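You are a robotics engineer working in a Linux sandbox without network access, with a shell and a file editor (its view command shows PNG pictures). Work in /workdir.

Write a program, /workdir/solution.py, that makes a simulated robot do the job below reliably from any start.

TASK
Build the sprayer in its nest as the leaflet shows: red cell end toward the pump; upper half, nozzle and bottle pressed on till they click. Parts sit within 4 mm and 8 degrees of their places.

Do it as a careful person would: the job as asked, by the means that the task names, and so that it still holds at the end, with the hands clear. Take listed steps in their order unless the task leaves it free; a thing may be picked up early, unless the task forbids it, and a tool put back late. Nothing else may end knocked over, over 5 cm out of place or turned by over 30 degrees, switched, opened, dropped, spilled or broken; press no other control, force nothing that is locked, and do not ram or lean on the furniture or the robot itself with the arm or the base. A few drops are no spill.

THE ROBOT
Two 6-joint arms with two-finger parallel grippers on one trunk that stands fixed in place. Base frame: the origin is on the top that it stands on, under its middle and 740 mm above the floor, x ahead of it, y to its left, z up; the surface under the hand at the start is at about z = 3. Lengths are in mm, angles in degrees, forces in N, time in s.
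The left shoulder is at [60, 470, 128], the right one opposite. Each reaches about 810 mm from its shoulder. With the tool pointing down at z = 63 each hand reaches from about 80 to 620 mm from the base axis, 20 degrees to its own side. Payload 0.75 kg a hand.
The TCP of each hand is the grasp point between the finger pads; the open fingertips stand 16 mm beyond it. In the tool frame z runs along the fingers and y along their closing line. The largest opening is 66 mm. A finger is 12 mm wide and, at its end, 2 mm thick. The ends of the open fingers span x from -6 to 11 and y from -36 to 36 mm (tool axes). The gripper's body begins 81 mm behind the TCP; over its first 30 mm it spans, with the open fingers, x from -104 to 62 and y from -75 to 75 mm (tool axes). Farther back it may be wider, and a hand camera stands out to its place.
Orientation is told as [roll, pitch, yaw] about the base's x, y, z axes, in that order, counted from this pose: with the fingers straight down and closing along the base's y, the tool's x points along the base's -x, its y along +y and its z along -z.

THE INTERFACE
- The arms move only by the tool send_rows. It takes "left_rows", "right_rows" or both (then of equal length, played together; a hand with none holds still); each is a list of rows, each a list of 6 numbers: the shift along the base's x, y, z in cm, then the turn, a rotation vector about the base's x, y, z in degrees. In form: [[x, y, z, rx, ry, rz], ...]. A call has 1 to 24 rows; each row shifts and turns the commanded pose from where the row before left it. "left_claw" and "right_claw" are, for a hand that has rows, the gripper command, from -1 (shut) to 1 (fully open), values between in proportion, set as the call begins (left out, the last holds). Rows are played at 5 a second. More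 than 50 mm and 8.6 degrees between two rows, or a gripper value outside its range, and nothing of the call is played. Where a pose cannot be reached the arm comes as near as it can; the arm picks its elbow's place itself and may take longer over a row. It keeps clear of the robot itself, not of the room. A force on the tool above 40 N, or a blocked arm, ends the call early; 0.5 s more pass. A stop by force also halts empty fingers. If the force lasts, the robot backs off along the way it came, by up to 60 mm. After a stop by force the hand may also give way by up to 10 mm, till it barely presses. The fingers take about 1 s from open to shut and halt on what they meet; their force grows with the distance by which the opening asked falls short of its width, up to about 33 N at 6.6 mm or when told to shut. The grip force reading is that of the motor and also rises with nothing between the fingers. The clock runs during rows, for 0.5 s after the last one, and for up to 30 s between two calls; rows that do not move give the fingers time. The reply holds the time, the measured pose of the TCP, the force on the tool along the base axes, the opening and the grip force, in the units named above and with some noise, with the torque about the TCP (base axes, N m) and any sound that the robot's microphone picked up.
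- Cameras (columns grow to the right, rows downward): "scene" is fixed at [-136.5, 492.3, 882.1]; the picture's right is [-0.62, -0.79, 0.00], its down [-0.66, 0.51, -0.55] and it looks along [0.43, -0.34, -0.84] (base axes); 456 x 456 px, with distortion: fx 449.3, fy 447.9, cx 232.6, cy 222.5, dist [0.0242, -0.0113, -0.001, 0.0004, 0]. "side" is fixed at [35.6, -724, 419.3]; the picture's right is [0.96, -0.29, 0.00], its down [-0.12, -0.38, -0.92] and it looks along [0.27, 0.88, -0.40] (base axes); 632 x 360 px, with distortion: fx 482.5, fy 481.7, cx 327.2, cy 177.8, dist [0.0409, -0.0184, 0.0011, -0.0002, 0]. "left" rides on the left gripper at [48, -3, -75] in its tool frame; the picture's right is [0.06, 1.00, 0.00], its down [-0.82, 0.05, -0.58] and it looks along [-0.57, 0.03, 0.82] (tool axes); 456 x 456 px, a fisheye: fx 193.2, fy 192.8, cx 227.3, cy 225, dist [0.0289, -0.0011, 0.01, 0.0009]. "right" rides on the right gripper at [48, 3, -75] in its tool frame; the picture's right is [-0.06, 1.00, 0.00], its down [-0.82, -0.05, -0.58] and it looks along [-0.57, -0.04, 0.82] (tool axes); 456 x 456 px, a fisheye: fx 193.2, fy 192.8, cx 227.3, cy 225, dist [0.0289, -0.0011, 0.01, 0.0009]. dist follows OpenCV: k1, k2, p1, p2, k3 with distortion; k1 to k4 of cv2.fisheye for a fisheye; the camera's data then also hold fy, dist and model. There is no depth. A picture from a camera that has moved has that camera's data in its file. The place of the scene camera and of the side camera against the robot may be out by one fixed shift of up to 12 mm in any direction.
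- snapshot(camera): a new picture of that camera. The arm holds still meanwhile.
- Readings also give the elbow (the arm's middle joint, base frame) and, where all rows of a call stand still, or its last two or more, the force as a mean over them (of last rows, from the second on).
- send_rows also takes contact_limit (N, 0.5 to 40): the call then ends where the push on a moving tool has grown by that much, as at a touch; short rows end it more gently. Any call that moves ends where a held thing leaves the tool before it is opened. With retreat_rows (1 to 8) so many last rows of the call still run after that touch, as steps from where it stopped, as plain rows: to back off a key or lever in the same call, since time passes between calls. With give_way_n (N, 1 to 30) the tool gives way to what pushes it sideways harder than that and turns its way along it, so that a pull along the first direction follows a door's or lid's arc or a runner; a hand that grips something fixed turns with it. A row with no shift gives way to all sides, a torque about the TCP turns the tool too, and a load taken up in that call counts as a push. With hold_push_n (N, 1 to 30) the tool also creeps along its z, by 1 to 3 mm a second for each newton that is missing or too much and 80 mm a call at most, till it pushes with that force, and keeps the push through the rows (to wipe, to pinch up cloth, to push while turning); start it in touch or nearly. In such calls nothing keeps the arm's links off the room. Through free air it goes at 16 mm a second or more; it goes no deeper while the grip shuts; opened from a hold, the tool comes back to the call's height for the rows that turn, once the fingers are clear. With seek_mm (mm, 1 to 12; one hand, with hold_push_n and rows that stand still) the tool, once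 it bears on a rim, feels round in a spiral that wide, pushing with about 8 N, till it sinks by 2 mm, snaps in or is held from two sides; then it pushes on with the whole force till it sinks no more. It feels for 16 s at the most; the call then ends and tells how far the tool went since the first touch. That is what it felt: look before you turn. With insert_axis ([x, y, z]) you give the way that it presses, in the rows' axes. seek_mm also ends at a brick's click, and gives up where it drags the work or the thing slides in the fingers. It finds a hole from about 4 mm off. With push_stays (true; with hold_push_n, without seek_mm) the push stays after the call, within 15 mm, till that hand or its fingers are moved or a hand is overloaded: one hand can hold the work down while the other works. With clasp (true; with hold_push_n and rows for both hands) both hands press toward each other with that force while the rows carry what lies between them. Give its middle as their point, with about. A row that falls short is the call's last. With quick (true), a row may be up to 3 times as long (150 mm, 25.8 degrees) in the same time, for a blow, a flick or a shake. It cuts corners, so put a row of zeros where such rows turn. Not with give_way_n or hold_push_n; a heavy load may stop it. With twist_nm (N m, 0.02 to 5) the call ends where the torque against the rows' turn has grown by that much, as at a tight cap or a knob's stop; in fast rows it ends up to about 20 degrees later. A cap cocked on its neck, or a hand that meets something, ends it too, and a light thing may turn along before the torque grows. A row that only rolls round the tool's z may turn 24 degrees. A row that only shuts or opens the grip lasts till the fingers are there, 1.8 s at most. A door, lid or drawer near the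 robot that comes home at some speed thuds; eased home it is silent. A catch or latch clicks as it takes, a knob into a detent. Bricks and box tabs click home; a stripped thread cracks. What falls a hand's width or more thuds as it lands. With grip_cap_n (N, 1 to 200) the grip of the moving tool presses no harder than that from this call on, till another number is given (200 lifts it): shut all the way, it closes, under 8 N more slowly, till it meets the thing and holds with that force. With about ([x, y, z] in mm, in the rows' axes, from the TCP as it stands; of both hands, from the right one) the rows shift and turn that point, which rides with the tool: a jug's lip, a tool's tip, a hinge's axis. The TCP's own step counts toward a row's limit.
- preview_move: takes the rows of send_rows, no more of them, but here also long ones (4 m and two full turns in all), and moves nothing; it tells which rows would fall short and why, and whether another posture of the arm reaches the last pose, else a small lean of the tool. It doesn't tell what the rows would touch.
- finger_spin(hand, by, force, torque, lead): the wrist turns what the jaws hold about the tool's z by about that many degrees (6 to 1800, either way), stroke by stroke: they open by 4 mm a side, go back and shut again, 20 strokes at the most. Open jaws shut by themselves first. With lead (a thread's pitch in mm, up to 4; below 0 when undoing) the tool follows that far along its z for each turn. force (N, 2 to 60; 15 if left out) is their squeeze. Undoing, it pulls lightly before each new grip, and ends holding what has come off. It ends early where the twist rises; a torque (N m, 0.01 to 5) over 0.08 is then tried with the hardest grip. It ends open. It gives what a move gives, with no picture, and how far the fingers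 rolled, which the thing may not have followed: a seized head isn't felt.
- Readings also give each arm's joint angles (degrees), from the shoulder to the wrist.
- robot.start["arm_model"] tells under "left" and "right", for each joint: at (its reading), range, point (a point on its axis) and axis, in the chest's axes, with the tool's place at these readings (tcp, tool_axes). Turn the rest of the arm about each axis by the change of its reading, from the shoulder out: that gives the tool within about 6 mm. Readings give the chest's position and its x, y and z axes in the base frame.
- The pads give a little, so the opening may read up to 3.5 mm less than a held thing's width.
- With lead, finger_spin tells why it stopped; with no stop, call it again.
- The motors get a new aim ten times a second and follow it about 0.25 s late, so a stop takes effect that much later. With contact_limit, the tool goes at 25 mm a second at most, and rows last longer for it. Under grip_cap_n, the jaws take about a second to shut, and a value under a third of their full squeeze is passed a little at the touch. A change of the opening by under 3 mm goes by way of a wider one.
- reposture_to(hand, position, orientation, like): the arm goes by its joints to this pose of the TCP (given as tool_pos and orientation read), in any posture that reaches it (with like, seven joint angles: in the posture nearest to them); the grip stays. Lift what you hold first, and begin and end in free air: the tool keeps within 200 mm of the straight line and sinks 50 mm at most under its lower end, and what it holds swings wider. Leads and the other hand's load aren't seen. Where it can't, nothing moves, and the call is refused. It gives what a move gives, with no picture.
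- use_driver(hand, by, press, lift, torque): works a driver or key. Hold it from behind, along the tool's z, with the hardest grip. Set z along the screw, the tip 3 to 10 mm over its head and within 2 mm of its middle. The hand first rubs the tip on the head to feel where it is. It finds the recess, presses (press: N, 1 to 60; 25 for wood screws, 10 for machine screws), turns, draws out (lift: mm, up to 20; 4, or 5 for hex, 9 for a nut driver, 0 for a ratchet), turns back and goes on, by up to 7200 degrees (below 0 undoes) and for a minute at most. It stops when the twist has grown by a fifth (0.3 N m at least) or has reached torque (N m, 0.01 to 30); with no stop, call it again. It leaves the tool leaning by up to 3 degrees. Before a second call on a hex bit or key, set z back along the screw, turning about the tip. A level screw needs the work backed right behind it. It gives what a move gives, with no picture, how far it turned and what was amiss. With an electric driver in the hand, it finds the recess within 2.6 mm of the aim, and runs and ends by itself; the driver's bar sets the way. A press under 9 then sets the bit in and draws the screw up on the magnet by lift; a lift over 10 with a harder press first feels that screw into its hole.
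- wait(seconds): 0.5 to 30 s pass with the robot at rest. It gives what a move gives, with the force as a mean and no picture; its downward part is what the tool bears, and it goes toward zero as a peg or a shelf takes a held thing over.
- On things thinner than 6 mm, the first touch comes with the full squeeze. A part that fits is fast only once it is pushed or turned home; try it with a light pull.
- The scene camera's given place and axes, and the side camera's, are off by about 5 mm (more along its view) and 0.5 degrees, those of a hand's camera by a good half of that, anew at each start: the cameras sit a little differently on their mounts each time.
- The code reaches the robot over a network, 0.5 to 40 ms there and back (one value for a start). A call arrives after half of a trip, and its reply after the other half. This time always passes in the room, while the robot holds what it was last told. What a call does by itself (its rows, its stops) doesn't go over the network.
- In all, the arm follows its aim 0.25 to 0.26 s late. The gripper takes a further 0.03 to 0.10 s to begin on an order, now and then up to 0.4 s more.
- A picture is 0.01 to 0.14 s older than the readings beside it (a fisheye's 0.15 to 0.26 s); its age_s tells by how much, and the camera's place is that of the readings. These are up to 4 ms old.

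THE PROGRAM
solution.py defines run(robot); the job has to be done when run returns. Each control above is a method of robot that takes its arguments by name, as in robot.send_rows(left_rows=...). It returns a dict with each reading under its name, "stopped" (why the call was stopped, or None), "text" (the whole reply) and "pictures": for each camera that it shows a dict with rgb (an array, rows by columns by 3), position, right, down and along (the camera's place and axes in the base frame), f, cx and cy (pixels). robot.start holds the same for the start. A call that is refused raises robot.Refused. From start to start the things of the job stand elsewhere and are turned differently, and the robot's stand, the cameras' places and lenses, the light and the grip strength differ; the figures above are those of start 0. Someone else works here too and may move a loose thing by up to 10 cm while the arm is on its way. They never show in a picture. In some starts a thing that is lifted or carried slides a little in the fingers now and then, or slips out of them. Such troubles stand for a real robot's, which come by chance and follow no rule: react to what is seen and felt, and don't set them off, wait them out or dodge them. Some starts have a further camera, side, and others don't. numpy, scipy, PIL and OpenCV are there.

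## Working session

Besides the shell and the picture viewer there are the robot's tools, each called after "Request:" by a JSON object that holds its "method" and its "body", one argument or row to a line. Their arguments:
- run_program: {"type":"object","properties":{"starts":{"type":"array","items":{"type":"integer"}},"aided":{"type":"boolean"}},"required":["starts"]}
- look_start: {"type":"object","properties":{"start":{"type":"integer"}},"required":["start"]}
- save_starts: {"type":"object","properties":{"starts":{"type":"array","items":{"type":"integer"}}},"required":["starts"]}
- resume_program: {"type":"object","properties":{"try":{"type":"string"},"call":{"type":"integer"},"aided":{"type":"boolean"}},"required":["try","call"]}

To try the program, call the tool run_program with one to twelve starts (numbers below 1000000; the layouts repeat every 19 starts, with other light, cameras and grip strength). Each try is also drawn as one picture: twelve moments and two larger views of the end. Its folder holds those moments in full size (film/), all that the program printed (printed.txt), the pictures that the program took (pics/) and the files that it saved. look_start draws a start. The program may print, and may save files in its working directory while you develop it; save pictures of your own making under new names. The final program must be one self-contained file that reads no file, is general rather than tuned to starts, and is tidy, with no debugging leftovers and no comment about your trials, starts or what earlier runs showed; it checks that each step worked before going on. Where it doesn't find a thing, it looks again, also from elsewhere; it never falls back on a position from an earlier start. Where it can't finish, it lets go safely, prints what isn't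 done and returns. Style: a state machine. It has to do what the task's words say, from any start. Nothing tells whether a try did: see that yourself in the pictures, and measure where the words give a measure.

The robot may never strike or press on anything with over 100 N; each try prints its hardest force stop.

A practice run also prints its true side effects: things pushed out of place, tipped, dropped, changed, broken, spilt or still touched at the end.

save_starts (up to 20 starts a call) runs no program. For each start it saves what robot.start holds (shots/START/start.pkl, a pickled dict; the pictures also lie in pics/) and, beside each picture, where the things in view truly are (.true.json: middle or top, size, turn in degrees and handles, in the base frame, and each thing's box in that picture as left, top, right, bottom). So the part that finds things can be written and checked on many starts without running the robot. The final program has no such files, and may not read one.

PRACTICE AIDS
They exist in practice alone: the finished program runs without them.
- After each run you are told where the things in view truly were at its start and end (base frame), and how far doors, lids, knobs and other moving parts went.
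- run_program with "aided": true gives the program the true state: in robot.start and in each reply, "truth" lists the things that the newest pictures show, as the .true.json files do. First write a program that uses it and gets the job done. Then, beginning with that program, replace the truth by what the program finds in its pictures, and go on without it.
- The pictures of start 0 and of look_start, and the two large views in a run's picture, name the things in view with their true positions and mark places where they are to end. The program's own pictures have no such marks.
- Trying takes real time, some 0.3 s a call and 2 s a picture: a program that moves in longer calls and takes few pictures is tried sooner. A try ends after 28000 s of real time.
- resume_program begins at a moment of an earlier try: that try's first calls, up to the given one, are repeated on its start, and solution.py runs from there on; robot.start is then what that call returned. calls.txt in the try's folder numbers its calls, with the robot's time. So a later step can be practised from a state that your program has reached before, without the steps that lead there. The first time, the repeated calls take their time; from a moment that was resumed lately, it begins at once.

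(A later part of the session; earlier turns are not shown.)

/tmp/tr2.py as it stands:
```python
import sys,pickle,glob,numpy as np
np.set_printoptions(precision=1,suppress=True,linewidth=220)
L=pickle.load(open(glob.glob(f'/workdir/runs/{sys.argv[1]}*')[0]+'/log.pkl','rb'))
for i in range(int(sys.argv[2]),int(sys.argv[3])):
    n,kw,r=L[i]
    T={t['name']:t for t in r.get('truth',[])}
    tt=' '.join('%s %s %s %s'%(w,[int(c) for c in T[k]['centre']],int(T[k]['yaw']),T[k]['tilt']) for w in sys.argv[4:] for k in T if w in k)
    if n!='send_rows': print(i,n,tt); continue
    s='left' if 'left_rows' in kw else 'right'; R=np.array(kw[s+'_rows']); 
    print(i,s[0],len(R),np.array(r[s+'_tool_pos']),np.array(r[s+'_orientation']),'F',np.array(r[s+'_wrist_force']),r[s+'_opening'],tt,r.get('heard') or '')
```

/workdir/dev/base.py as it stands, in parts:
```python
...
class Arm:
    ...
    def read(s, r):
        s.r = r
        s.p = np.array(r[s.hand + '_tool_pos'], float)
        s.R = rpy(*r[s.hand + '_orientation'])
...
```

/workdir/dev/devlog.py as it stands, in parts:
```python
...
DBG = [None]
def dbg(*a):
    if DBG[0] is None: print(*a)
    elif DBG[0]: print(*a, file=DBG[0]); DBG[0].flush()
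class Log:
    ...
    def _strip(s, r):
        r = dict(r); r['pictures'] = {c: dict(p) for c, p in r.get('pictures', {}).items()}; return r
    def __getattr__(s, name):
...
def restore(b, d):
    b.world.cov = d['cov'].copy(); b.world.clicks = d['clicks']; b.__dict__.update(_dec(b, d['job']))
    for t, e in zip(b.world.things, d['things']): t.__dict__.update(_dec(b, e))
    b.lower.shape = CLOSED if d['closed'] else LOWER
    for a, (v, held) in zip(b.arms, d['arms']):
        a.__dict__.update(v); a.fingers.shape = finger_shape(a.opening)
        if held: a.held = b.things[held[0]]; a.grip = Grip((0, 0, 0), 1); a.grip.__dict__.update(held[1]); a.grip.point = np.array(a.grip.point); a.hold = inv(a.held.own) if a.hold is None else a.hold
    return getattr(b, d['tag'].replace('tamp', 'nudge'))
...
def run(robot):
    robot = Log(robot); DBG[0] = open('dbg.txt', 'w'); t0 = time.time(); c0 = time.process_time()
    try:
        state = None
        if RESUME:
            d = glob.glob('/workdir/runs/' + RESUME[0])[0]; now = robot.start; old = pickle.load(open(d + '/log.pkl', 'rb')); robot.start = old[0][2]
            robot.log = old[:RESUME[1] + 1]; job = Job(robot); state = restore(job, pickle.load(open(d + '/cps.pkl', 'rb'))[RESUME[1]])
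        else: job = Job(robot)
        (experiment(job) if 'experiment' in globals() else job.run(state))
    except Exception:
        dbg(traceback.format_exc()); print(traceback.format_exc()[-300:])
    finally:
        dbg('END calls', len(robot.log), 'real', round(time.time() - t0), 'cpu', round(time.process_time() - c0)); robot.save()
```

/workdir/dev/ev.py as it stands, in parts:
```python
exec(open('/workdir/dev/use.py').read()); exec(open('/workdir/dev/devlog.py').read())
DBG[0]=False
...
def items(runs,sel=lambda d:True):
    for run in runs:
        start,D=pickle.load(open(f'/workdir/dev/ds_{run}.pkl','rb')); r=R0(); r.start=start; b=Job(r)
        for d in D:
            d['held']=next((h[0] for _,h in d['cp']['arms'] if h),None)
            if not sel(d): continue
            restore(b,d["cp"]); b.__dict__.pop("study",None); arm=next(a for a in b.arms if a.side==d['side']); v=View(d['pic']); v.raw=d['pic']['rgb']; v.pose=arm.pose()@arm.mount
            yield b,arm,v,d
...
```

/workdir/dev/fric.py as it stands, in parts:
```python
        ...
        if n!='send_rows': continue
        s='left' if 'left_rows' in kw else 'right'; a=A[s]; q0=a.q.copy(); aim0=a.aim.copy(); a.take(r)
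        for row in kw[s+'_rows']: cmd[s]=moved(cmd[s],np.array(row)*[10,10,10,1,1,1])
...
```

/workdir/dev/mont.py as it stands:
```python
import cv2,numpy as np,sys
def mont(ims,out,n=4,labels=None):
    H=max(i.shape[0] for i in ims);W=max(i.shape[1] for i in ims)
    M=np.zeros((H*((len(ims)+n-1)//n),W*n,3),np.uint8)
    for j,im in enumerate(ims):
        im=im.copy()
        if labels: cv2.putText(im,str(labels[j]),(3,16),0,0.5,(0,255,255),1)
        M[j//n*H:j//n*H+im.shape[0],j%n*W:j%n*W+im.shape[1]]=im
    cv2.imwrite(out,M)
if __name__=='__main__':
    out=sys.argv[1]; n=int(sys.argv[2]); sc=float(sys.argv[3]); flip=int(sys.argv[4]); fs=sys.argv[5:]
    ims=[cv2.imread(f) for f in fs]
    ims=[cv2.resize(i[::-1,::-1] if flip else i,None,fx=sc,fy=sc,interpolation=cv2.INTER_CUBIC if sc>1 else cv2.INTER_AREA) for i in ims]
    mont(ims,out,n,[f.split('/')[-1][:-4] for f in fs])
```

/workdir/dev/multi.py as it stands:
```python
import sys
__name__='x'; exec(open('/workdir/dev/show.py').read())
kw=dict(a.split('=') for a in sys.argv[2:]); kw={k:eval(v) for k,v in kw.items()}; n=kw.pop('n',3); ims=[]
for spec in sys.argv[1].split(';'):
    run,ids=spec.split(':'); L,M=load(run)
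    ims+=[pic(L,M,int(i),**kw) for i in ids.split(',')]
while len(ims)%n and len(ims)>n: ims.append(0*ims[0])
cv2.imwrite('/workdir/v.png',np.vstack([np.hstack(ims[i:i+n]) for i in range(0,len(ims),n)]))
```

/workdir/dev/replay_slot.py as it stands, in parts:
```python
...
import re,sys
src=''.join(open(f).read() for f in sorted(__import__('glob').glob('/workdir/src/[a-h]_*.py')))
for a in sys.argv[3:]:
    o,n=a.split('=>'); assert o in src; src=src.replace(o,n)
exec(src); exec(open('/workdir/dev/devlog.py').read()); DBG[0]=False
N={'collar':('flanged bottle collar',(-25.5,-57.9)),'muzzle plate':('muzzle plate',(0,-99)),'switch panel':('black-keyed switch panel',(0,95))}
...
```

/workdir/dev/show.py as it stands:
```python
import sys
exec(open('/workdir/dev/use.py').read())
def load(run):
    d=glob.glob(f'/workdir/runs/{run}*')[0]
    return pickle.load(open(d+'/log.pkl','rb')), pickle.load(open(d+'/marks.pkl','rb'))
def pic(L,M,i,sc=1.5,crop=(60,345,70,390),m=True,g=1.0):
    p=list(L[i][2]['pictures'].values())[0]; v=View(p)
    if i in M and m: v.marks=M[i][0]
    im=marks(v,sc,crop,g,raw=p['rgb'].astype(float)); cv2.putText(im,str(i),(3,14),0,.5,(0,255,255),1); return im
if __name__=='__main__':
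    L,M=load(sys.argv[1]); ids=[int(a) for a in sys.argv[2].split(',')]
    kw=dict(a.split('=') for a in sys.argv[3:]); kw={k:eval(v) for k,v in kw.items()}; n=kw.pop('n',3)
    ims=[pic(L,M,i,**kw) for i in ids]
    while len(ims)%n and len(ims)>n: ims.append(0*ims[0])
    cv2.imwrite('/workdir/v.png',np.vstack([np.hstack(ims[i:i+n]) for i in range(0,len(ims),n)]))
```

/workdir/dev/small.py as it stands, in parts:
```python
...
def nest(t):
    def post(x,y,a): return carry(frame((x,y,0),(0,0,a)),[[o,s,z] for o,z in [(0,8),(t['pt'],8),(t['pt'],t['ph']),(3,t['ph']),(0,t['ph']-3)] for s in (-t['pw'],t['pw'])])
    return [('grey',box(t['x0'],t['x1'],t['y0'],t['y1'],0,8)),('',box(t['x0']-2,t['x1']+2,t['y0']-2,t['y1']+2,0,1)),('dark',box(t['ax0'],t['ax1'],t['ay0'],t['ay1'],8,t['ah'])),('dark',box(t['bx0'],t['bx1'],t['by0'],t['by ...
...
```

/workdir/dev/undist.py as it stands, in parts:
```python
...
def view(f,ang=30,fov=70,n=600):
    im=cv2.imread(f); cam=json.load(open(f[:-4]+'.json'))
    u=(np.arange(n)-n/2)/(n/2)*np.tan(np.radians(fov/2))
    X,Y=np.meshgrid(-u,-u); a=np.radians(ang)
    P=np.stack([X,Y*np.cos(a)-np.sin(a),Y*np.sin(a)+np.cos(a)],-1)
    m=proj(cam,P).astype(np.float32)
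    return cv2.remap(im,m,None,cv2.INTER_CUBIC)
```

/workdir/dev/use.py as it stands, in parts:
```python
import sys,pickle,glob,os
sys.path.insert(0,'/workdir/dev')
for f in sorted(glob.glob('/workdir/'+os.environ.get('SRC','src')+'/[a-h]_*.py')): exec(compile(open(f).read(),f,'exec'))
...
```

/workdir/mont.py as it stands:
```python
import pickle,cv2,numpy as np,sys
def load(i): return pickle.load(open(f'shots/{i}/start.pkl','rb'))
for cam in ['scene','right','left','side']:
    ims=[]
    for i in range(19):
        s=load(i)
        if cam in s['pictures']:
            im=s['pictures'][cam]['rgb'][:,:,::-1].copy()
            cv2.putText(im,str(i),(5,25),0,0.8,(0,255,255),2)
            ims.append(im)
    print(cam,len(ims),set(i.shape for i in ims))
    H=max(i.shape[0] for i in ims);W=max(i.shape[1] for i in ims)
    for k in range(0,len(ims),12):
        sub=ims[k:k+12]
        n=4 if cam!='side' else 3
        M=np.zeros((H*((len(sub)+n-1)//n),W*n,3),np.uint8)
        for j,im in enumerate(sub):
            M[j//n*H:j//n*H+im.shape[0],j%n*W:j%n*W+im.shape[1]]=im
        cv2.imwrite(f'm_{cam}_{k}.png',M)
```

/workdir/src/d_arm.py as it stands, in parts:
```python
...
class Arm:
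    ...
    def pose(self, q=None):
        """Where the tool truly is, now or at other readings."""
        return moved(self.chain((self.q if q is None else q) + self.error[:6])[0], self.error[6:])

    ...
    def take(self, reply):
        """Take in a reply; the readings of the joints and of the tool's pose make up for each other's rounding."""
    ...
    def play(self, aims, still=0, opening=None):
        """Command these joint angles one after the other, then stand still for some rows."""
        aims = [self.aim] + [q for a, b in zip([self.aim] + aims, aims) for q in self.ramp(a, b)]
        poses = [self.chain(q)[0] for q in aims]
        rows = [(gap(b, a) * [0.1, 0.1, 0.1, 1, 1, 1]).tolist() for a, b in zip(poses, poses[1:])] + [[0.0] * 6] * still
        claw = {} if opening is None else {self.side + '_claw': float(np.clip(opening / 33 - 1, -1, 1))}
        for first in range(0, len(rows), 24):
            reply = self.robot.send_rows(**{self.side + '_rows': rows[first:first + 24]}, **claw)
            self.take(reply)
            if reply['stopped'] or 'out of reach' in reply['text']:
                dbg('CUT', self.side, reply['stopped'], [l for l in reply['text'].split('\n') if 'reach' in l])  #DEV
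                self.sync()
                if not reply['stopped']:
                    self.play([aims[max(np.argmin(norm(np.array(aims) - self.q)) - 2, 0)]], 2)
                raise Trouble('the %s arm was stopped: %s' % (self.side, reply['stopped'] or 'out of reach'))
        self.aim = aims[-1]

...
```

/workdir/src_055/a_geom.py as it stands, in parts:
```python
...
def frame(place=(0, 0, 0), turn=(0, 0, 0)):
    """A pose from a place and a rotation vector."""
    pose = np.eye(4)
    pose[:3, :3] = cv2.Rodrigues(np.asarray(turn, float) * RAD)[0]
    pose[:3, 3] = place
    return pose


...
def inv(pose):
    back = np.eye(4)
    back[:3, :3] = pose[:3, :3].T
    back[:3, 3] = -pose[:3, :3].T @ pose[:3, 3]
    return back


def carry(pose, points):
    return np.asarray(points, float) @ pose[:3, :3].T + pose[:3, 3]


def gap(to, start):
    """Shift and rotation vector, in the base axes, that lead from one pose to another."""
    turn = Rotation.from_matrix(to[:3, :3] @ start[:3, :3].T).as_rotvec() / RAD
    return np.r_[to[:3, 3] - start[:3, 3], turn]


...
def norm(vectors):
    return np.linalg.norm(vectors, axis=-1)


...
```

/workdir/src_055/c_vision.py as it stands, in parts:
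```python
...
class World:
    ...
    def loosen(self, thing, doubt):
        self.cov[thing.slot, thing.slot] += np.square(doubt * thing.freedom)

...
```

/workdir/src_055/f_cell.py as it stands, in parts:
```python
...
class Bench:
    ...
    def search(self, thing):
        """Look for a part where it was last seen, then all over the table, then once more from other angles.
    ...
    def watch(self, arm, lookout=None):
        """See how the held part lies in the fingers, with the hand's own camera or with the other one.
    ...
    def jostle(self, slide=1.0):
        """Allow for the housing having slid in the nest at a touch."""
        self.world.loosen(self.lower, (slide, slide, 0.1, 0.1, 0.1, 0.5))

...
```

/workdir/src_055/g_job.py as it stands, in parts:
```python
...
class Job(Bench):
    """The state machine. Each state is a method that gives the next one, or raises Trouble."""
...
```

```bash
cd /workdir; awk '/STATE fetch switch/{f=1} f' runs/055_start113/dbg.txt | grep -v "settle\|guess\|STATE choose" | cut -c1-150 | head -90
```

```text
STATE fetch switch panel call 284
   plan switch panel 3.1 right [ 0  0 11] 7 lean 30 roll 0.0
   look 286 r nest 0.97/0.30 lower half 0.01/0.12 switch panel 0.92/1.00
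   look 288 r nest 0.94/0.25 switch panel 0.78/1.00
   gripped switch panel 5.0 [ 1.  -0.7 -0.4 -1.1  0.5 -0.1]
   look 297 r nest 0.96/0.29 switch panel 0.86/0.66
STATE slot switch panel call 297
   widened switch panel 0 [0.62 0.66] [0.85 0.67]
   look 299 r nest 0.51/0.14 lower half 0.59/0.40 switch panel 0.85/0.67
   look 302 r nest 0.63/0.11 lower half 0.65/0.32 switch panel 0.91/0.71
   touch 9.8 F 0.8 6.33 lag 1.2
   look 315 r nest 0.69/0.10 lower half 0.58/0.33 switch panel 0.94/0.69
   touch 5.4 F 0.9 8.37 lag 1.6
   look 324 r nest 0.52/0.10 lower half 0.75/0.32 switch panel 0.96/0.65
   felt 2.5 -5.0
   offset switch panel [0.7 3.6 2.3 0.6 0.3 0.1] T [394, 28, 30] 0 90 [13, 48]
   widened lower half 0 [0.38 0.3 ] [0.67 0.33]
   look 327 r nest 0.58/0.10 lower half 0.67/0.33 switch panel 0.92/0.71
   touch 7.4 F 1.3 7.59 lag 1.3
   look 340 r nest 0.77/0.08 lower half 0.66/0.35 switch panel 1.00/0.31
   felt 0.27 2.24
   offset switch panel [ 0.3 -0.  -0.4 -0.3 -0.1  0.3] T [394, 26, 28] 0 89 [10, 46]
STATE release switch panel call 340
STATE check switch panel call 344
   look 345 r nest 0.58/0.17 lower half 0.66/0.50 switch panel 0.98/0.55
   offset switch panel [ 0.1 -0.1 -0.1  0.1  0.1 -0.1] T [393, 25, 28] 0 90 [11, 45]
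STATE inspect upper half call 345
   look 347 r nest 0.91/0.36 lower half 0.80/0.83 cell 1.00/1.00 pump 0.98/1.00 collar 0.76/0.94 muzzle plate 0.88/0.20
   offset cell [-0.5  0.8 -0.2 -0.  -0.4  0.4] T [295, 11, 23] -89 36 [13, 33]
   offset pump [ 2.   0.7 -0.9 -0.  -0.4  0.1] T [394, -73, 28] -90 0 [16, 40]
   offset collar [0.1 0.2 1.3 0.  0.1 0.1] T [367, -127, 28] -90 90 [14, 42]
   offset muzzle plate [-0.5  0.2 -0.2  0.   0.1  0.1] T [393, -168, 29] 0 90 [9, 49]
STATE fetch upper half call 347
   plan upper half 1.8 left [-66.   74.3   7. ] 9 lean 10 roll 0.0
   look 350 l upper half 0.84/0.77
   look 352 l upper half 0.86/0.58
   gripped upper half 34.9 [ 0.2 -0.7 -1.3 -0.2 -0.5 -0. ]
   look 363 l upper half 0.77/0.52
STATE close upper half call 363
   widened lower half 0 [0.57 0.51] [0.81 0.52]
   look 369 r nest 0.92/0.22 lower half 0.81/0.52 upper half 0.81/0.58
   look 372 r nest 0.88/0.21 lower half 0.65/0.33 upper half 0.95/0.53
   look 374 r nest 0.93/0.20 lower half 0.55/0.31 upper half 0.98/0.50
   touch 6.4 F -3.4 7.71 lag 2.0
   look 384 r nest 0.88/0.21 lower half 0.63/0.28 upper half 1.00/0.52
   offset upper half [-0.1 -0.3  6.2 -1.  -1.4  0.3] T [333, -66, 42] -89 2 [28, 56]
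   look 387 r nest 0.87/0.20 lower half 0.65/0.29 upper half 0.97/0.52
   look 389 r nest 0.86/0.20 lower half 0.61/0.30 upper half 0.94/0.51
   touch 3.6 F 1.1 6.34 lag 1.3
   look 395 r nest 0.96/0.20 lower half 0.60/0.30 upper half 0.99/0.48
   offset upper half [ 0.2 -0.8  6.  -0.9 -1.5 -0.1] T [334, -66, 42] -90 2 [28, 56]
   look 398 r nest 0.90/0.20 lower half 0.67/0.30 upper half 0.94/0.48
   look 400 r nest 0.91/0.20 lower half 0.60/0.30 upper half 0.89/0.50
   touch 4.9 F 2.7 8.23 lag 1.3
   look 412 r nest 0.90/0.23 lower half 0.57/0.28 upper half 0.99/0.52
   offset upper half [ 0.5 -2.6  5.2 -1.2 -0.8 -0.1] T [334, -67, 42] -90 2 [28, 55]
   look 415 r nest 0.93/0.23 lower half 0.67/0.29 upper half 0.89/0.59
   look 418 r nest 0.94/0.22 lower half 0.56/0.30 upper half 0.97/0.51
   touch 0.2 F 3.6 10.5 lag 1.3
   look 429 r nest 0.84/0.23 lower half 0.72/0.30 upper half 0.99/0.50
   offset upper half [-0.7  1.7 11.7 -0.7 -3.7 -0.1] T [332, -63, 45] -90 4 [28, 63]
   look 431 r nest 0.93/0.22 lower half 0.58/0.30 upper half 0.99/0.50
   look 434 r nest 0.90/0.20 lower half 0.64/0.29 upper half 0.93/0.52
   touch 5.5 F -3.6 6.05 lag 1.4
   look 447 r nest 0.94/0.20 lower half 0.69/0.24 upper half 0.98/0.54
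   offset upper half [-0.1 -2.6  6.  -0.8 -1.6 -0. ] T [334, -67, 42] -90 2 [28, 55]
   look 450 r nest 0.87/0.20 lower half 0.55/0.29 upper half 0.94/0.52
   look 453 r nest 0.88/0.20 lower half 0.60/0.30 upper half 0.95/0.52
   touch 4.9 F 2.4 10.96 lag 1.5
   look 464 r nest 0.91/0.21 lower half 0.54/0.30 upper half 0.84/0.52
   offset upper half [ 0.7  2.   6.  -1.3 -1.2  0.3] T [333, -62, 43] -90 2 [27, 58]
   look 467 r nest 0.81/0.22 lower half 0.72/0.30 upper half 0.87/0.59
   look 470 r nest 0.86/0.20 lower half 0.39/0.28 upper half 0.88/0.53
   touch 5.6 F -1.7 9.05 lag 1.7
   look 485 r nest 0.91/0.21 lower half 0.58/0.28 upper half 0.94/0.53
   offset upper half [ 0.2 -0.3  5.4 -1.6 -0.9 -0. ] T [333, -65, 42] -90 2 [28, 57]
STATE release upper half call 485
STATE check upper half call 489
STATE press upper half call 489
   look 494 r nest 0.73/0.18 lower half 0.56/0.59
   touch 3.9 F -2.6 17.04 lag 1.8
   look 509 r nest 0.89/0.16 lower half 0.63/0.48
   touch 0.8 F 3.2 21.06 lag 2.5
   look 525 l nest 0.96/0.19 lower half 0.20/0.61
   touch 6.8 F 0.3 17.96 lag 1.7
   widened lower half 0 [0.26 0.39] [0.64 0.38]
   look 541 l nest 0.92/0.22 lower half 0.64/0.38
   touch 2.1 F -2.9 18.38 lag 2.4
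   look 559 r nest 0.85/0.16 lower half 0.41/0.51
   touch 0.4 F 9.6 25.7 lag 3.1
```

```bash
cd /workdir && awk '/STATE press upper half call 489/{f=1} f' runs/055_start113/dbg.txt | grep -v "settle\|guess\|STATE choose" | cut -c1-150 | sed -n 12,62p; python /tmp/tr2.py 055_start113 340 700 lower upper switch muzzle cell pump | grep -v " [lr] [0-9]* \[" | cut -c1-230 | awk '{k=$0; sub(/^[0-9]+ /,"",k)} k!=p{print} {p=k}' | head -50
```

```text
   touch 0.4 F 9.6 25.7 lag 3.1
SETBACK the upper half has not clicked
STATE recover upper half call 572
STATE move_aside upper half call 574
   plan upper half 0.1 left [-66.   74.3   7. ] 9 lean 0 roll 0.0
   look 577 l nest 0.83/0.32 lower half 0.65/0.28 upper half 0.88/0.57
   look 579 l nest 0.76/0.25 lower half 0.45/0.20 upper half 0.90/0.57
   gripped upper half 34.4 [ 0.2 -0.4 -0.7  0.3 -0.5  0. ]
   look 586 l nest 0.84/0.15 lower half 0.17/0.12 upper half 0.85/0.44
STATE park upper half call 586
   look 588 l nest 0.93/0.08 upper half 0.76/0.54
   touch 7.1 F 2.1 3.23 lag 1.2
STATE inspect upper half call 597
   widened lower half 0 [0.24 0.82] [0.8  0.83]
   widened cell 0 [0.27 1.  ] [1. 1.]
   widened pump 0 [0.7 1. ] [0.92 1.  ]
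   look 600 r nest 0.95/0.34 lower half 0.81/0.83 cell 1.00/1.00 pump 0.92/1.00 collar 0.77/0.95 muzzle plate 0.69/0.32 switch panel 0.10/0.52
   offset cell [-1.   1.6 -1.3  0.  -2.1 -0.6] T [294, 12, 23] -89 36 [13, 33]
   offset pump [ 1.1  0.8 -2.3  0.  -1.4 -0.7] T [393, -71, 28] -90 0 [16, 40]
   offset collar [-0.3 -0.1  0.9 -0.   0.   1.1] T [367, -126, 28] -89 90 [10, 45]
   offset muzzle plate [ 1.3  0.5  1.   0.4 -0.1  2.1] T [395, -167, 28] 1 90 [10, 45]
   look 602 r nest 0.98/0.44 lower half 0.71/0.65 switch panel 0.23/0.50
   look 604 r nest 0.88/0.40 lower half 0.93/0.76 switch panel 0.25/0.52
SETBACK the switch panel has left its seat
STATE recover switch panel call 604
STATE inspect switch panel call 606
   look 608 r nest 0.86/0.36 lower half 0.79/0.91
STATE find switch panel call 608
   look 611 l nest 0.79/0.50 lower half 0.76/0.81
   look 613 l nest 0.75/0.47 lower half 0.76/0.79
   look 616 r nest 0.89/0.45 lower half 0.80/0.92
   look 619 l nest 0.69/0.08 lower half 0.72/0.46
   look 621 l nest 0.83/0.59 lower half 0.74/0.68
   look 624 r nest 0.89/0.33 lower half 0.76/0.63
   look 627 l nest 0.82/0.42 lower half 0.80/0.83
   look 629 l nest 0.73/0.34 lower half 0.52/0.52
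   look 632 r nest 0.76/0.47 lower half 0.77/0.55
   look 635 l nest 0.90/0.11
   look 638 r nest 0.96/0.56 lower half 0.46/0.45
   look 641 l nest 0.76/0.47 lower half 0.52/0.66
   look 643 l nest 0.94/0.12
   look 645 r nest 0.64/0.51 lower half 0.58/0.79
   look 648 l 
   look 650 r nest 0.83/0.48
STATE fetch switch panel call 650
   plan switch panel 11.1 right [ 0  0 11] 7 lean 30 roll 0.0
   plan switch panel 9.8 right [ 0  0 11] 7 lean 10 roll 0.0
   plan switch panel 9.8 right [ 0  0 11] 7 lean 10 roll 0.0
   plan switch panel 9.7 right [ 0  0 11] 7 lean 10 roll 0.0
   plan switch panel 9.7 right [ 0  0 11] 7 lean 10 roll 0.0
   plan switch panel 9.8 right [ 0  0 11] 7 lean 10 roll 0.0
340 snapshot lower [334, -69, 19] -90 1 upper [590, 349, 10] -153 0 switch [394, 26, 28] 0 89 muzzle [393, -168, 29] 0 90 cell [295, 11, 24] -89 36 pump [394, -73, 28] -90 1
345 snapshot lower [334, -69, 18] -90 0 upper [590, 349, 10] -153 0 switch [393, 25, 28] 0 90 muzzle [393, -168, 29] 0 90 cell [295, 11, 23] -89 36 pump [394, -73, 28] -90 0
363 snapshot lower [334, -69, 18] -90 0 upper [590, 350, 57] -153 0 switch [393, 25, 28] 0 90 muzzle [393, -168, 29] 0 90 cell [295, 11, 23] -89 36 pump [394, -73, 28] -90 0
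369 snapshot lower [334, -69, 18] -90 0 upper [336, -68, 71] -90 1 switch [393, 25, 28] 0 90 muzzle [393, -168, 29] 0 90 cell [295, 11, 23] -89 36 pump [394, -73, 28] -90 0
372 snapshot lower [334, -69, 18] -90 0 upper [334, -67, 52] -89 0 switch [393, 25, 28] 0 90 muzzle [393, -168, 29] 0 90 cell [295, 11, 23] -89 36 pump [394, -73, 28] -90 0
374 snapshot lower [334, -69, 18] -90 0 upper [335, -66, 45] -89 1 switch [393, 25, 28] 0 90 muzzle [394, -168, 28] 0 90 cell [295, 11, 23] -89 36 pump [394, -73, 28] -90 0
384 snapshot lower [334, -69, 18] -90 0 upper [333, -66, 42] -89 2 switch [393, 26, 28] 0 88 muzzle [394, -168, 28] 0 90 cell [294, 11, 23] -89 36 pump [394, -74, 28] -90 2
387 snapshot lower [334, -69, 18] -90 0 upper [332, -64, 52] -90 1 switch [393, 26, 28] 0 89 muzzle [394, -168, 28] 0 90 cell [294, 11, 23] -89 36 pump [394, -73, 28] -90 0
389 snapshot lower [334, -69, 18] -90 0 upper [333, -66, 47] -90 1 switch [393, 26, 28] 0 89 muzzle [394, -168, 28] 0 90 cell [294, 11, 23] -89 36 pump [394, -73, 28] -90 0
395 snapshot lower [334, -69, 18] -90 0 upper [334, -66, 42] -90 2 switch [393, 26, 28] 0 90 muzzle [394, -168, 28] 0 90 cell [294, 11, 23] -89 36 pump [394, -73, 28] -90 1
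398 snapshot lower [334, -69, 18] -90 0 upper [332, -65, 49] -90 0 switch [393, 26, 28] 0 90 muzzle [394, -167, 28] 0 90 cell [294, 12, 23] -89 36 pump [394, -73, 27] -90 0
400 snapshot lower [334, -69, 18] -90 0 upper [333, -66, 46] -90 1 switch [393, 26, 28] 0 90 muzzle [394, -167, 28] 0 90 cell [294, 12, 23] -89 36 pump [394, -73, 27] -90 0
412 snapshot lower [334, -69, 18] -90 0 upper [334, -67, 42] -90 2 switch [393, 26, 28] 0 88 muzzle [394, -167, 28] 0 90 cell [294, 12, 23] -89 36 pump [394, -74, 28] -90 7
415 snapshot lower [334, -69, 18] -90 0 upper [334, -61, 52] -90 0 switch [393, 26, 28] 0 88 muzzle [394, -167, 28] 0 90 cell [294, 12, 23] -89 36 pump [394, -74, 28] -90 0
418 snapshot lower [334, -69, 18] -90 0 upper [332, -62, 50] -90 2 switch [393, 25, 28] 0 93 muzzle [394, -167, 28] 0 90 cell [294, 12, 23] -89 36 pump [394, -74, 28] -90 0
429 snapshot lower [334, -69, 18] -90 0 upper [332, -63, 45] -90 4 switch [394, 25, 28] 0 94 muzzle [394, -167, 28] 0 90 cell [295, 12, 23] -89 36 pump [394, -74, 28] -90 0
431 snapshot lower [334, -69, 18] -90 0 upper [333, -65, 47] -90 1 switch [393, 24, 28] 0 98 muzzle [394, -167, 28] 0 90 cell [295, 12, 23] -89 36 pump [394, -74, 28] -90 0
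434 snapshot lower [334, -69, 18] -90 0 upper [333, -67, 49] -90 2 switch [393, 24, 28] 0 99 muzzle [394, -167, 28] 0 90 cell [295, 12, 23] -89 36 pump [394, -74, 28] -90 0
447 snapshot lower [334, -69, 18] -90 0 upper [334, -67, 42] -90 2 switch [394, 26, 28] 0 92 muzzle [394, -167, 28] 0 90 cell [295, 12, 23] -89 36 pump [394, -74, 28] -90 2
450 snapshot lower [334, -68, 18] -89 0 upper [331, -60, 49] -90 0 switch [393, 28, 28] 0 82 muzzle [394, -167, 28] 1 90 cell [294, 12, 23] -89 36 pump [393, -73, 28] -90 0
453 snapshot lower [334, -68, 18] -89 0 upper [333, -61, 49] -90 1 switch [392, 28, 28] 0 81 muzzle [394, -166, 28] 1 90 cell [294, 12, 23] -89 36 pump [393, -73, 28] -90 0
464 snapshot lower [334, -68, 18] -89 0 upper [333, -62, 43] -90 2 switch [393, 28, 28] 0 81 muzzle [394, -166, 28] 1 90 cell [294, 12, 23] -89 36 pump [393, -73, 27] -90 0
467 snapshot lower [334, -68, 18] -89 0 upper [336, -59, 50] -89 1 switch [393, 31, 29] -6 62 muzzle [394, -167, 28] 1 90 cell [294, 12, 23] -89 36 pump [393, -73, 28] -90 0
470 snapshot lower [334, -68, 18] -89 0 upper [332, -62, 46] -90 1 switch [393, 31, 29] -6 61 muzzle [394, -167, 28] 1 90 cell [294, 12, 23] -89 36 pump [393, -73, 28] -90 0
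485 snapshot lower [334, -68, 18] -89 0 upper [333, -65, 42] -90 2 switch [392, 32, 29] -7 58 muzzle [394, -167, 28] 1 90 cell [294, 12, 23] -89 36 pump [393, -73, 28] -90 2
494 snapshot lower [334, -68, 18] -89 0 upper [333, -66, 42] -90 2 switch [392, 32, 29] -7 58 muzzle [394, -167, 28] 1 90 cell [294, 12, 23] -89 36 pump [393, -73, 28] -90 0
509 snapshot lower [334, -68, 18] -89 0 upper [334, -65, 42] -90 2 switch [392, 34, 28] -11 42 muzzle [394, -167, 28] 1 90 cell [294, 12, 23] -89 36 pump [394, -72, 28] -89 0
525 snapshot lower [334, -68, 18] -89 0 upper [333, -66, 42] -88 2 switch [392, 35, 28] -11 40 muzzle [395, -167, 28] 1 90 cell [294, 12, 23] -89 36 pump [393, -72, 28] -89 0
541 snapshot lower [334, -68, 18] -89 0 upper [333, -66, 43] -86 3 switch [390, 57, 10] -7 21 muzzle [395, -167, 28] 1 90 cell [294, 12, 23] -89 36 pump [393, -72, 28] -89 0
559 snapshot lower [334, -69, 18] -89 0 upper [333, -69, 42] -87 2 switch [390, 57, 10] -7 21 muzzle [395, -167, 28] 1 90 cell [294, 11, 23] -89 36 pump [394, -72, 28] -89 0
577 snapshot lower [334, -68, 18] -89 0 upper [333, -68, 42] -88 2 switch [390, 57, 10] -7 21 muzzle [395, -167, 28] 1 90 cell [294, 12, 23] -89 36 pump [394, -71, 28] -89 0
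586 snapshot lower [334, -68, 18] -89 0 upper [333, -67, 61] -87 1 switch [390, 57, 10] -7 21 muzzle [395, -167, 28] 1 90 cell [294, 12, 23] -89 36 pump [393, -71, 28] -90 0
588 snapshot lower [334, -68, 18] -89 0 upper [336, 189, 43] -176 0 switch [390, 57, 10] -7 21 muzzle [395, -167, 28] 1 90 cell [294, 12, 23] -89 36 pump [393, -71, 28] -90 0
600 snapshot lower [334, -68, 18] -89 0 upper [330, 190, 10] -176 0 switch [390, 57, 10] -7 21 muzzle [395, -167, 28] 1 90 cell [294, 12, 23] -89 36 pump [393, -71, 28] -90 0
656 reposture_to lower [334, -68, 18] -89 0 upper [330, 190, 10] -176 0 switch [390, 57, 10] -7 21 muzzle [395, -167, 28] 1 90 cell [294, 12, 23] -89 36 pump [393, -71, 28] -90 0
662 snapshot lower [334, -68, 18] -89 0 upper [330, 190, 10] -176 0 switch [390, 57, 10] -7 21 muzzle [395, -167, 28] 1 90 cell [294, 12, 23] -89 36 pump [393, -71, 28] -90 0
```

```bash
cd /workdir && python dev/multi.py "055_start113:347,369,372,384" sc=2 n=2 "crop=(40,345,20,436)"
```

```text
(no output)
```

View /workdir/v.png

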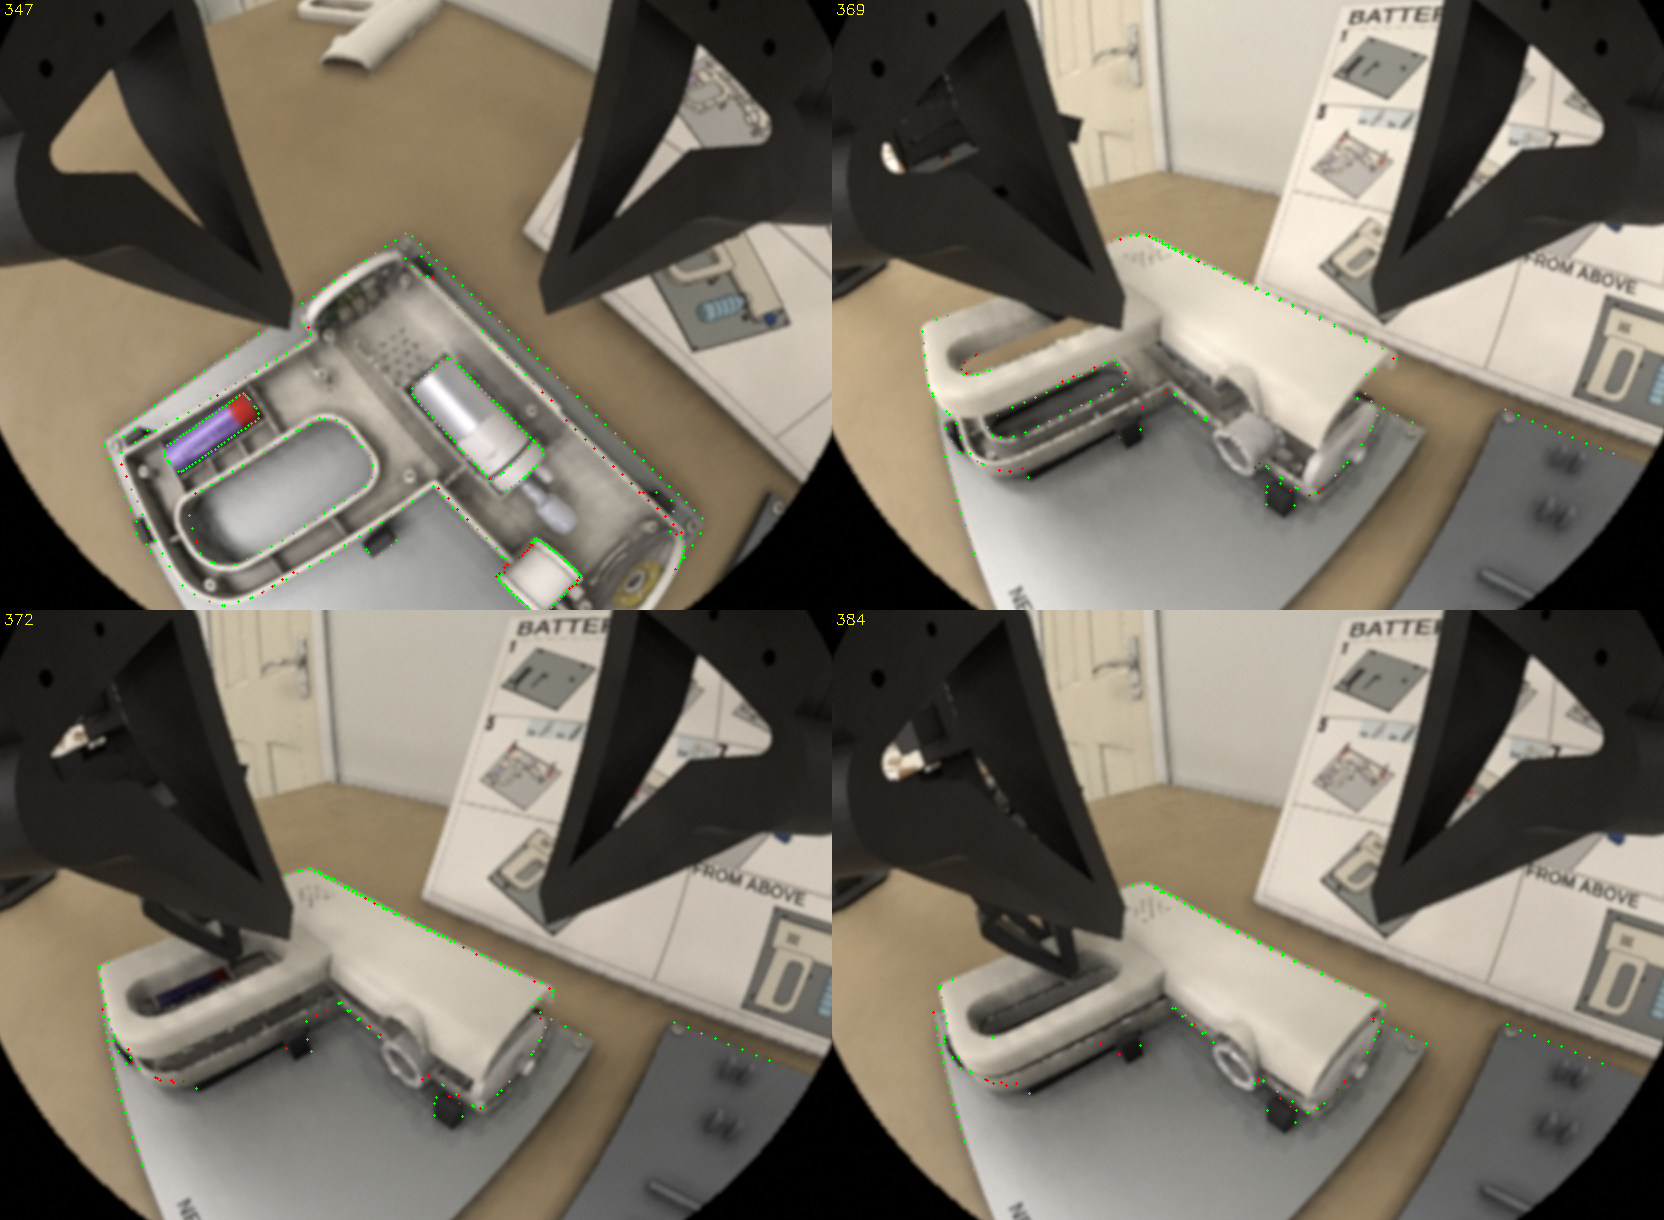

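```bash
cd /workdir && cat > dev/closes.py <<'E'
import pickle,re,glob,sys,numpy as np,math
np.set_printoptions(precision=1,suppress=True,linewidth=200)
A=[]
for d in sorted(sum([glob.glob('/workdir/runs/'+p) for p in sys.argv[1:]],[]),key=lambda d:int(d.split('start')[1])%19):
    L=pickle.load(open(d+'/log.pkl','rb')); lines=open(d+'/dbg.txt').read().split('\n'); st=''; o=[]; side=''
    for i,l in enumerate(lines):
        if l.startswith('STATE'):
            st=l
            if 'close' in st: o.append('|')
            if 'press' in st: o.append('P')
        m=re.match(r'   look (\d+) (\w)',l)
        if m: call=int(m[1]); 
        if m and 'close' in st: side=m[2]
        if 'SETBACK' in l and ('close' in st or 'press' in st): o.append('X')
        m=re.match(r'   offset upper half \[(.*?)\]',l)
        if m and 'close' in st:
            off=np.array(m[1].split(),float); T={t['name']:t for t in L[call][2].get('truth',[])}
            if 'lower housing half' not in T: continue
            rel=np.array(T['upper housing half']['centre'])-T['lower housing half']['centre']-[0,0,20]
            if not any('/' in x for x in o): A.append(np.r_[off[:3]-rel,rel])
            o.append('%.1f/%d,x%d,z%d'%(off[1],rel[1],rel[0],rel[2]))
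    print(int(d.split('start')[1])%19,d.split('/')[-1].replace('_start',' '),side,*o)
A=np.array(A); print(len(A),'err',A[:,:3].mean(0),A[:,:3].std(0),'true',A[:,3:].mean(0),A[:,3:].std(0))
E
python dev/closes.py "050_*" "051_*" "054_*" "055_*" | cut -c1-210
```

```text
0 050 76 r | P
0 054 95 r | P
1 050 77 r | 0.0/0,x0,z2 P
1 054 96 r | P
2 050 78 r | 0.6/0,x0,z2 P
2 055 97 r | 1.0/-1,x0,z2 P
3 051 79 r | P
3 054 98 r | -1.1/2,x-1,z1 P
4 050 61 r | -2.3/2,x1,z4 -0.6/4,x0,z3 -0.1/4,x-1,z4 0.4/5,x-1,z4 P X | P
4 051 80 r | -0.7/-1,x0,z3 1.1/1,x-1,z1 P
4 055 99 r | 0.3/0,x1,z2 P P
5 051 81 r | -0.5/-1,x0,z4 P
5 055 100 r | -0.3/-1,x0,z3 P
6 051 82 r | 1.9/1,x-1,z1 P
6 054 101 r | -0.0/0,x0,z2 P
7 050 64 r | 0.1/0,x-1,z3 0.4/0,x0,z1 P
7 051 83 
7 054 102 r | P
8 051 84 r | P
8 055 103 r | P
9 050 66 r | P
9 051 85 r | 0.1/0,x0,z2 -0.3/0,x-1,z3 -2.4/-2,x-1,z5 2.7/2,x0,z3 -3.1/-3,x-1,z5 2.3/3,x-1,z3 P
9 054 104 r | P
10 051 86 r | P
10 055 105 r | -0.6/0,x0,z3 P
11 050 68 r | 0.3/0,x-1,z2 P
11 051 87 r | -0.1/1,x0,z1 P
11 054 106 r | P
12 051 88 r | P
12 055 107 r | P
13 051 89 r | -1.1/-1,x0,z4 0.7/0,x-1,z1 P
13 055 108 r | P
14 050 71 r | P
14 054 90 r | P
14 055 109 r | P
15 050 72 r | P
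15 054 91 r | P
15 055 110 r | -0.3/-2,x0,z3 0.6/-1,x1,z1 P
16 050 73 r | P
16 054 92 r | -0.6/-4,x4,z4 P
16 055 111 r | -1.0/-2,x-1,z3 0.5/0,x1,z2 P X | 0.3/0,x1,z2 P X | 0.3/0,x1,z2 P
17 050 74 r | -0.3/0,x-1,z4 P
17 051 74 r | -0.3/0,x-1,z3 P
17 054 93 r | 0.3/-1,x-1,z4 P
17 055 112 r | 0.1/0,x0,z1 P
18 050 75 r | P
18 054 94 r | P
18 055 113 r | -0.3/3,x-1,z4 -0.8/3,x0,z4 -2.6/2,x0,z4 1.7/6,x-2,z7 -2.6/2,x0,z4 2.0/6,x-1,z5 -0.3/3,x-1,z4 P X
25 err [0.6 0.  2.5] [0.6 1.6 0.9] true [-0.1 -0.2  2.7] [1.  1.4 1. ]
```

```bash
cd /workdir && cat > dev/replay_close.py <<'E'
# offline: feed logged replies of close states through the filter; compare estimate with truth
import re,sys
src=''.join(open(f).read() for f in sorted(__import__('glob').glob('/workdir/src/[a-h]_*.py')))
for a in sys.argv[2:]:
    o,n=a.split('=>'); assert o in src,o; src=src.replace(o,n)
exec(src); exec(open('/workdir/dev/devlog.py').read()); DBG[0]=False
E=[]; S=[]
class R:
    Refused=KeyError; log=[0]
    def note(s,v): s.view=v
    def snapshot(s,camera): return s.cur
CACHE='/tmp/close_cache.pkl'
if not os.path.exists(CACHE):
    D={}
    for d in sorted(sum([glob.glob('/workdir/runs/'+p) for p in ('050_*','051_*','054_*','055_*')],[])):
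        L=pickle.load(open(d+'/log.pkl','rb')); C=pickle.load(open(d+'/cps.pkl','rb')); ks=sorted(C)
        k=next((k for k in ks if C[k]['tag']=='close'),None)
        if k is None: continue
        end=next(j for j in ks if j>k); seq=[]; n=0
        for i in range(k+1,end+1):
            seq.append((i,)+L[i]); n+=L[i][0]=='snapshot'
            if n==4: break
        for c in ('scene','side'): L[0][2]['pictures'].pop(c,None)
        for _,nm,kw,rep in seq:
            if nm!='snapshot': rep['pictures']={}
        D[d.split('/')[-1]]=(L[0][2],C[k],seq)
    pickle.dump(D,open(CACHE,'wb'))
D=pickle.load(open(CACHE,'rb')); IM=[]
for d,(start,cp,seq) in D.items():
    if not re.search(sys.argv[1],d): continue
    r=R(); r.start=start; b=Job(r); restore(b,cp); arm=b.arm; o=[]; low=False; A={a.side:a for a in b.arms}; sc=[]
    _st=b.study
    def st(*a):
        res=_st(*a); sc.append(res.get(b.upper,0)); return res
    b.study=st
    for i,n,kw,rep in seq:
        if n=='snapshot':
            r.cur=rep; cam=A[kw['camera']]
            if low: b.jostle(); low=False
            if not o: b.world.loosen(b.thing,np.full(6,1.5))
            try: b.watch(arm,cam if cam is not arm else None)
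            except Trouble: pass
            T={t['name']:t for t in rep['truth']}
            rel=np.array(T['upper housing half']['centre'])-T['lower housing half']['centre']-[0,0,20]
            o.append(gap(b.upper.pose@frame((-59,0,10)),b.lower.pose@frame((-59,0,10)))[:3]-rel); r.view.raw=rep['pictures'][kw['camera']]['rgb']; IM.append(r.view)
        elif n=='send_rows':
            a=A['left' if 'left_rows' in kw else 'right']; a.take(rep); low|=a.force[2]>6 and a is arm
    if len(o)>2:
        E.append(o[2]); S.append(sc[:3])
        if norm(o[2][:2])>2 or len(sys.argv[1])>3: print(d,np.array(o).T[1].round(1),o[2].round(1),np.round(sc,2))
E=np.array(E); print('n',len(E),'mean',E.mean(0).round(2),'std',E.std(0).round(2),'scores',np.mean(S,0).round(2),np.min(S,0).round(2))
if len(sys.argv[1])>3:
    sys.path.insert(0,'/workdir/dev'); ns={}; exec(open('/workdir/dev/use.py').read(),ns)
    ims=[ns['marks'](v,2.2,(70,260,30,330),raw=v.raw) for v in IM[:6]]
    while len(ims)%3: ims.append(ims[0]*0)
    cv2.imwrite('/workdir/v.png',np.vstack([np.hstack(ims[i:i+3]) for i in range(0,len(ims),3)]))
E
time python dev/replay_close.py . ; python dev/replay_close.py . "alike = (tints[among, None] == other.shape.tints) & np.isfinite(depth)=>alike = (tints[among, None] == other.shape.tints) & np.isfinite(depth) & (other is thing or not thing.holder)"
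```

```text
050_start61 [-4.2 -4.5 -4.7 -4.2] [-0.4 -4.7  2.9] [0.95 0.92 0.99 0.99]
050_start68 [-2.3 -2.4 -2.8 -2.6] [ 0.5 -2.8 -0.3] [0.9  0.82 0.99 0.85]
051_start87 [-1.2 -1.4 -2.  -0.6] [-0.6 -2.   1.2] [0.83 0.96 1.   0.95]
054_start92 [4.2 5.1 4.2 2.3] [-3.9  4.2  0.2] [0.73 0.63 0.77 0.99]
055_start107 [-1.6 -2.4 -2.6] [ 0.5 -2.6  2.1] [0.88 0.99 0.97]
055_start110 [0.3 2.7 3.1 1.6] [-1.8  3.1  1.7] [0.81 0.83 0.83 0.93]
055_start111 [1.8 1.6 2.2 1. ] [-1.3  2.2  2.1] [0.82 0.9  0.89 0.94]
055_start113 [-1.9 -2.  -2.7 -3.5] [-0.2 -2.7  1.4] [0.81 0.95 0.98 1.  ]
n 47 mean [-0.04  0.07  1.34] std [0.87 1.52 0.83] scores [0.88 0.93 0.95] [0.64 0.63 0.77]
050_start61 [-4.  -4.3 -4.5 -3.7] [-0.5 -4.5  2.7] [0.87 0.94 0.92 0.86]
050_start64 [0.2 0.5 1.1 1.6] [1.9 1.1 0.7] [0.97 0.91 0.94 0.87]
050_start68 [-2.1 -2.2 -2.5 -0.8] [-0.1 -2.5 -0.1] [0.88 0.87 0.86 0.83]
050_start73 [-1.8 -2.4 -2.3] [-0.2 -2.3  1.8] [0.92 0.98 0.94]
051_start87 [-0.5 -1.4 -1.9  0.5] [-1.  -1.9  1.4] [0.81 0.86 0.86 0.82]
054_start94 [-2.7 -2.9 -2.6] [-1.  -2.6  1.8] [0.79 0.79 0.79]
054_start98 [-2.7 -2.1 -2.8 -2.4] [ 0.3 -2.8 -0.1] [0.94 0.9  0.91 0.68]
055_start107 [-2.  -2.6 -2.6] [ 0.3 -2.6  2.3] [0.96 0.91 0.89]
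055_start113 [-2.  -2.  -2.6 -3. ] [-0.1 -2.6  1. ] [0.87 0.86 0.93 0.93]
n 47 mean [ 0.03 -0.06  1.21] std [0.64 1.42 0.62] scores [0.89 0.9  0.91] [0.77 0.79 0.79]
real	0m33.128s
user	0m38.257s
sys	0m1.569s
```

```bash
cd /workdir && python - <<'E'
s=open('dev/replay_close.py').read()
s=s.replace("    _st=b.study\n","""    _st=b.study; T0={t['name']:t for t in seq[0][3]['truth']}; nest=np.array([285,-20,0])+np.r_[((np.array(T0['lower housing half']['centre'][:2])-[285,-20])/50).round()*50,0]
    def lerr(t,T,z): return carry(inv(b.nest.own)@t.pose,(-58.5,0,0))[1]-(T['centre'][1]-nest[1])
    le=[lerr(b.lower,T0['lower housing half'],0)]; ue=[]
""")
s=s.replace("r.view.raw=","le.append(lerr(b.lower,T['lower housing half'],0)); ue.append(lerr(b.upper,T['upper housing half'],0)); r.view.raw=")
s=s.replace("E.append(o[2]);","E.append(np.r_[o[2],le[0],le[3],ue[2]]);").replace("np.round(sc,2))","np.round(sc,2),'L',np.round(le,1),'U',np.round(ue,1))")
open('dev/replay_close.py','w').write(s)
E
python dev/replay_close.py . "alike = (tints[among, None] == other.shape.tints) & np.isfinite(depth)=>alike = (tints[among, None] == other.shape.tints) & np.isfinite(depth) & (other is thing or not thing.holder)"; python dev/replay_close.py "050_start61|054_start98" "alike = (tints[among, None] == other.shape.tints) & np.isfinite(depth)=>alike = (tints[among, None] == other.shape.tints) & np.isfinite(depth) & (other is thing or not thing.holder)" >/dev/null
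```

```text
050_start61 [-4.  -4.3 -4.5 -3.7] [-0.5 -4.5  2.7] [0.87 0.94 0.92 0.86] L [3.6 3.4 3.4 3.4 3.7] U [-0.5 -1.  -1.3 -0.3]
050_start64 [0.2 0.5 1.1 1.6] [1.9 1.1 0.7] [0.97 0.91 0.94 0.87] L [ 0.7 -1.6 -1.7 -2.4 -2.6] U [-1.3 -1.1 -1.4 -1.1]
050_start68 [-2.1 -2.2 -2.5 -0.8] [-0.1 -2.5 -0.1] [0.88 0.87 0.86 0.83] L [ 0.5  0.5  0.5  0.5 -0.5] U [-1.5 -1.7 -2.2 -1.4]
050_start73 [-1.8 -2.4 -2.3] [-0.2 -2.3  1.8] [0.92 0.98 0.94] L [0.4 0.3 0.3 0.3] U [-1.3 -2.  -2.1]
051_start87 [-0.5 -1.4 -1.9  0.5] [-1.  -1.9  1.4] [0.81 0.86 0.86 0.82] L [ 0.2  0.2  0.2  0.2 -1.6] U [-0.2 -1.3 -1.9 -1.4]
054_start94 [-2.7 -2.9 -2.6] [-1.  -2.6  1.8] [0.79 0.79 0.79] L [0.3 0.3 0.3 0.3] U [-2.3 -2.3 -2.4]
054_start98 [-2.7 -2.1 -2.8 -2.4] [ 0.3 -2.8 -0.1] [0.94 0.9  0.91 0.68] L [0.6 0.6 0.6 0.6 0.6] U [-1.8 -1.4 -2.4 -1.9]
055_start107 [-2.  -2.6 -2.6] [ 0.3 -2.6  2.3] [0.96 0.91 0.89] L [0.5 0.4 0.4 0.4] U [-1.4 -2.3 -2.4]
055_start113 [-2.  -2.  -2.6 -3. ] [-0.1 -2.6  1. ] [0.87 0.86 0.93 0.93] L [0.9 2.  2.2 2.3 2.6] U [ 0.2  0.2 -0.4 -0.6]
n 47 mean [ 0.03 -0.06  1.21  0.42 -0.86 -1.08] std [0.64 1.42 0.62 0.62 1.39 1.03] scores [0.89 0.9  0.91] [0.77 0.79 0.79]
```

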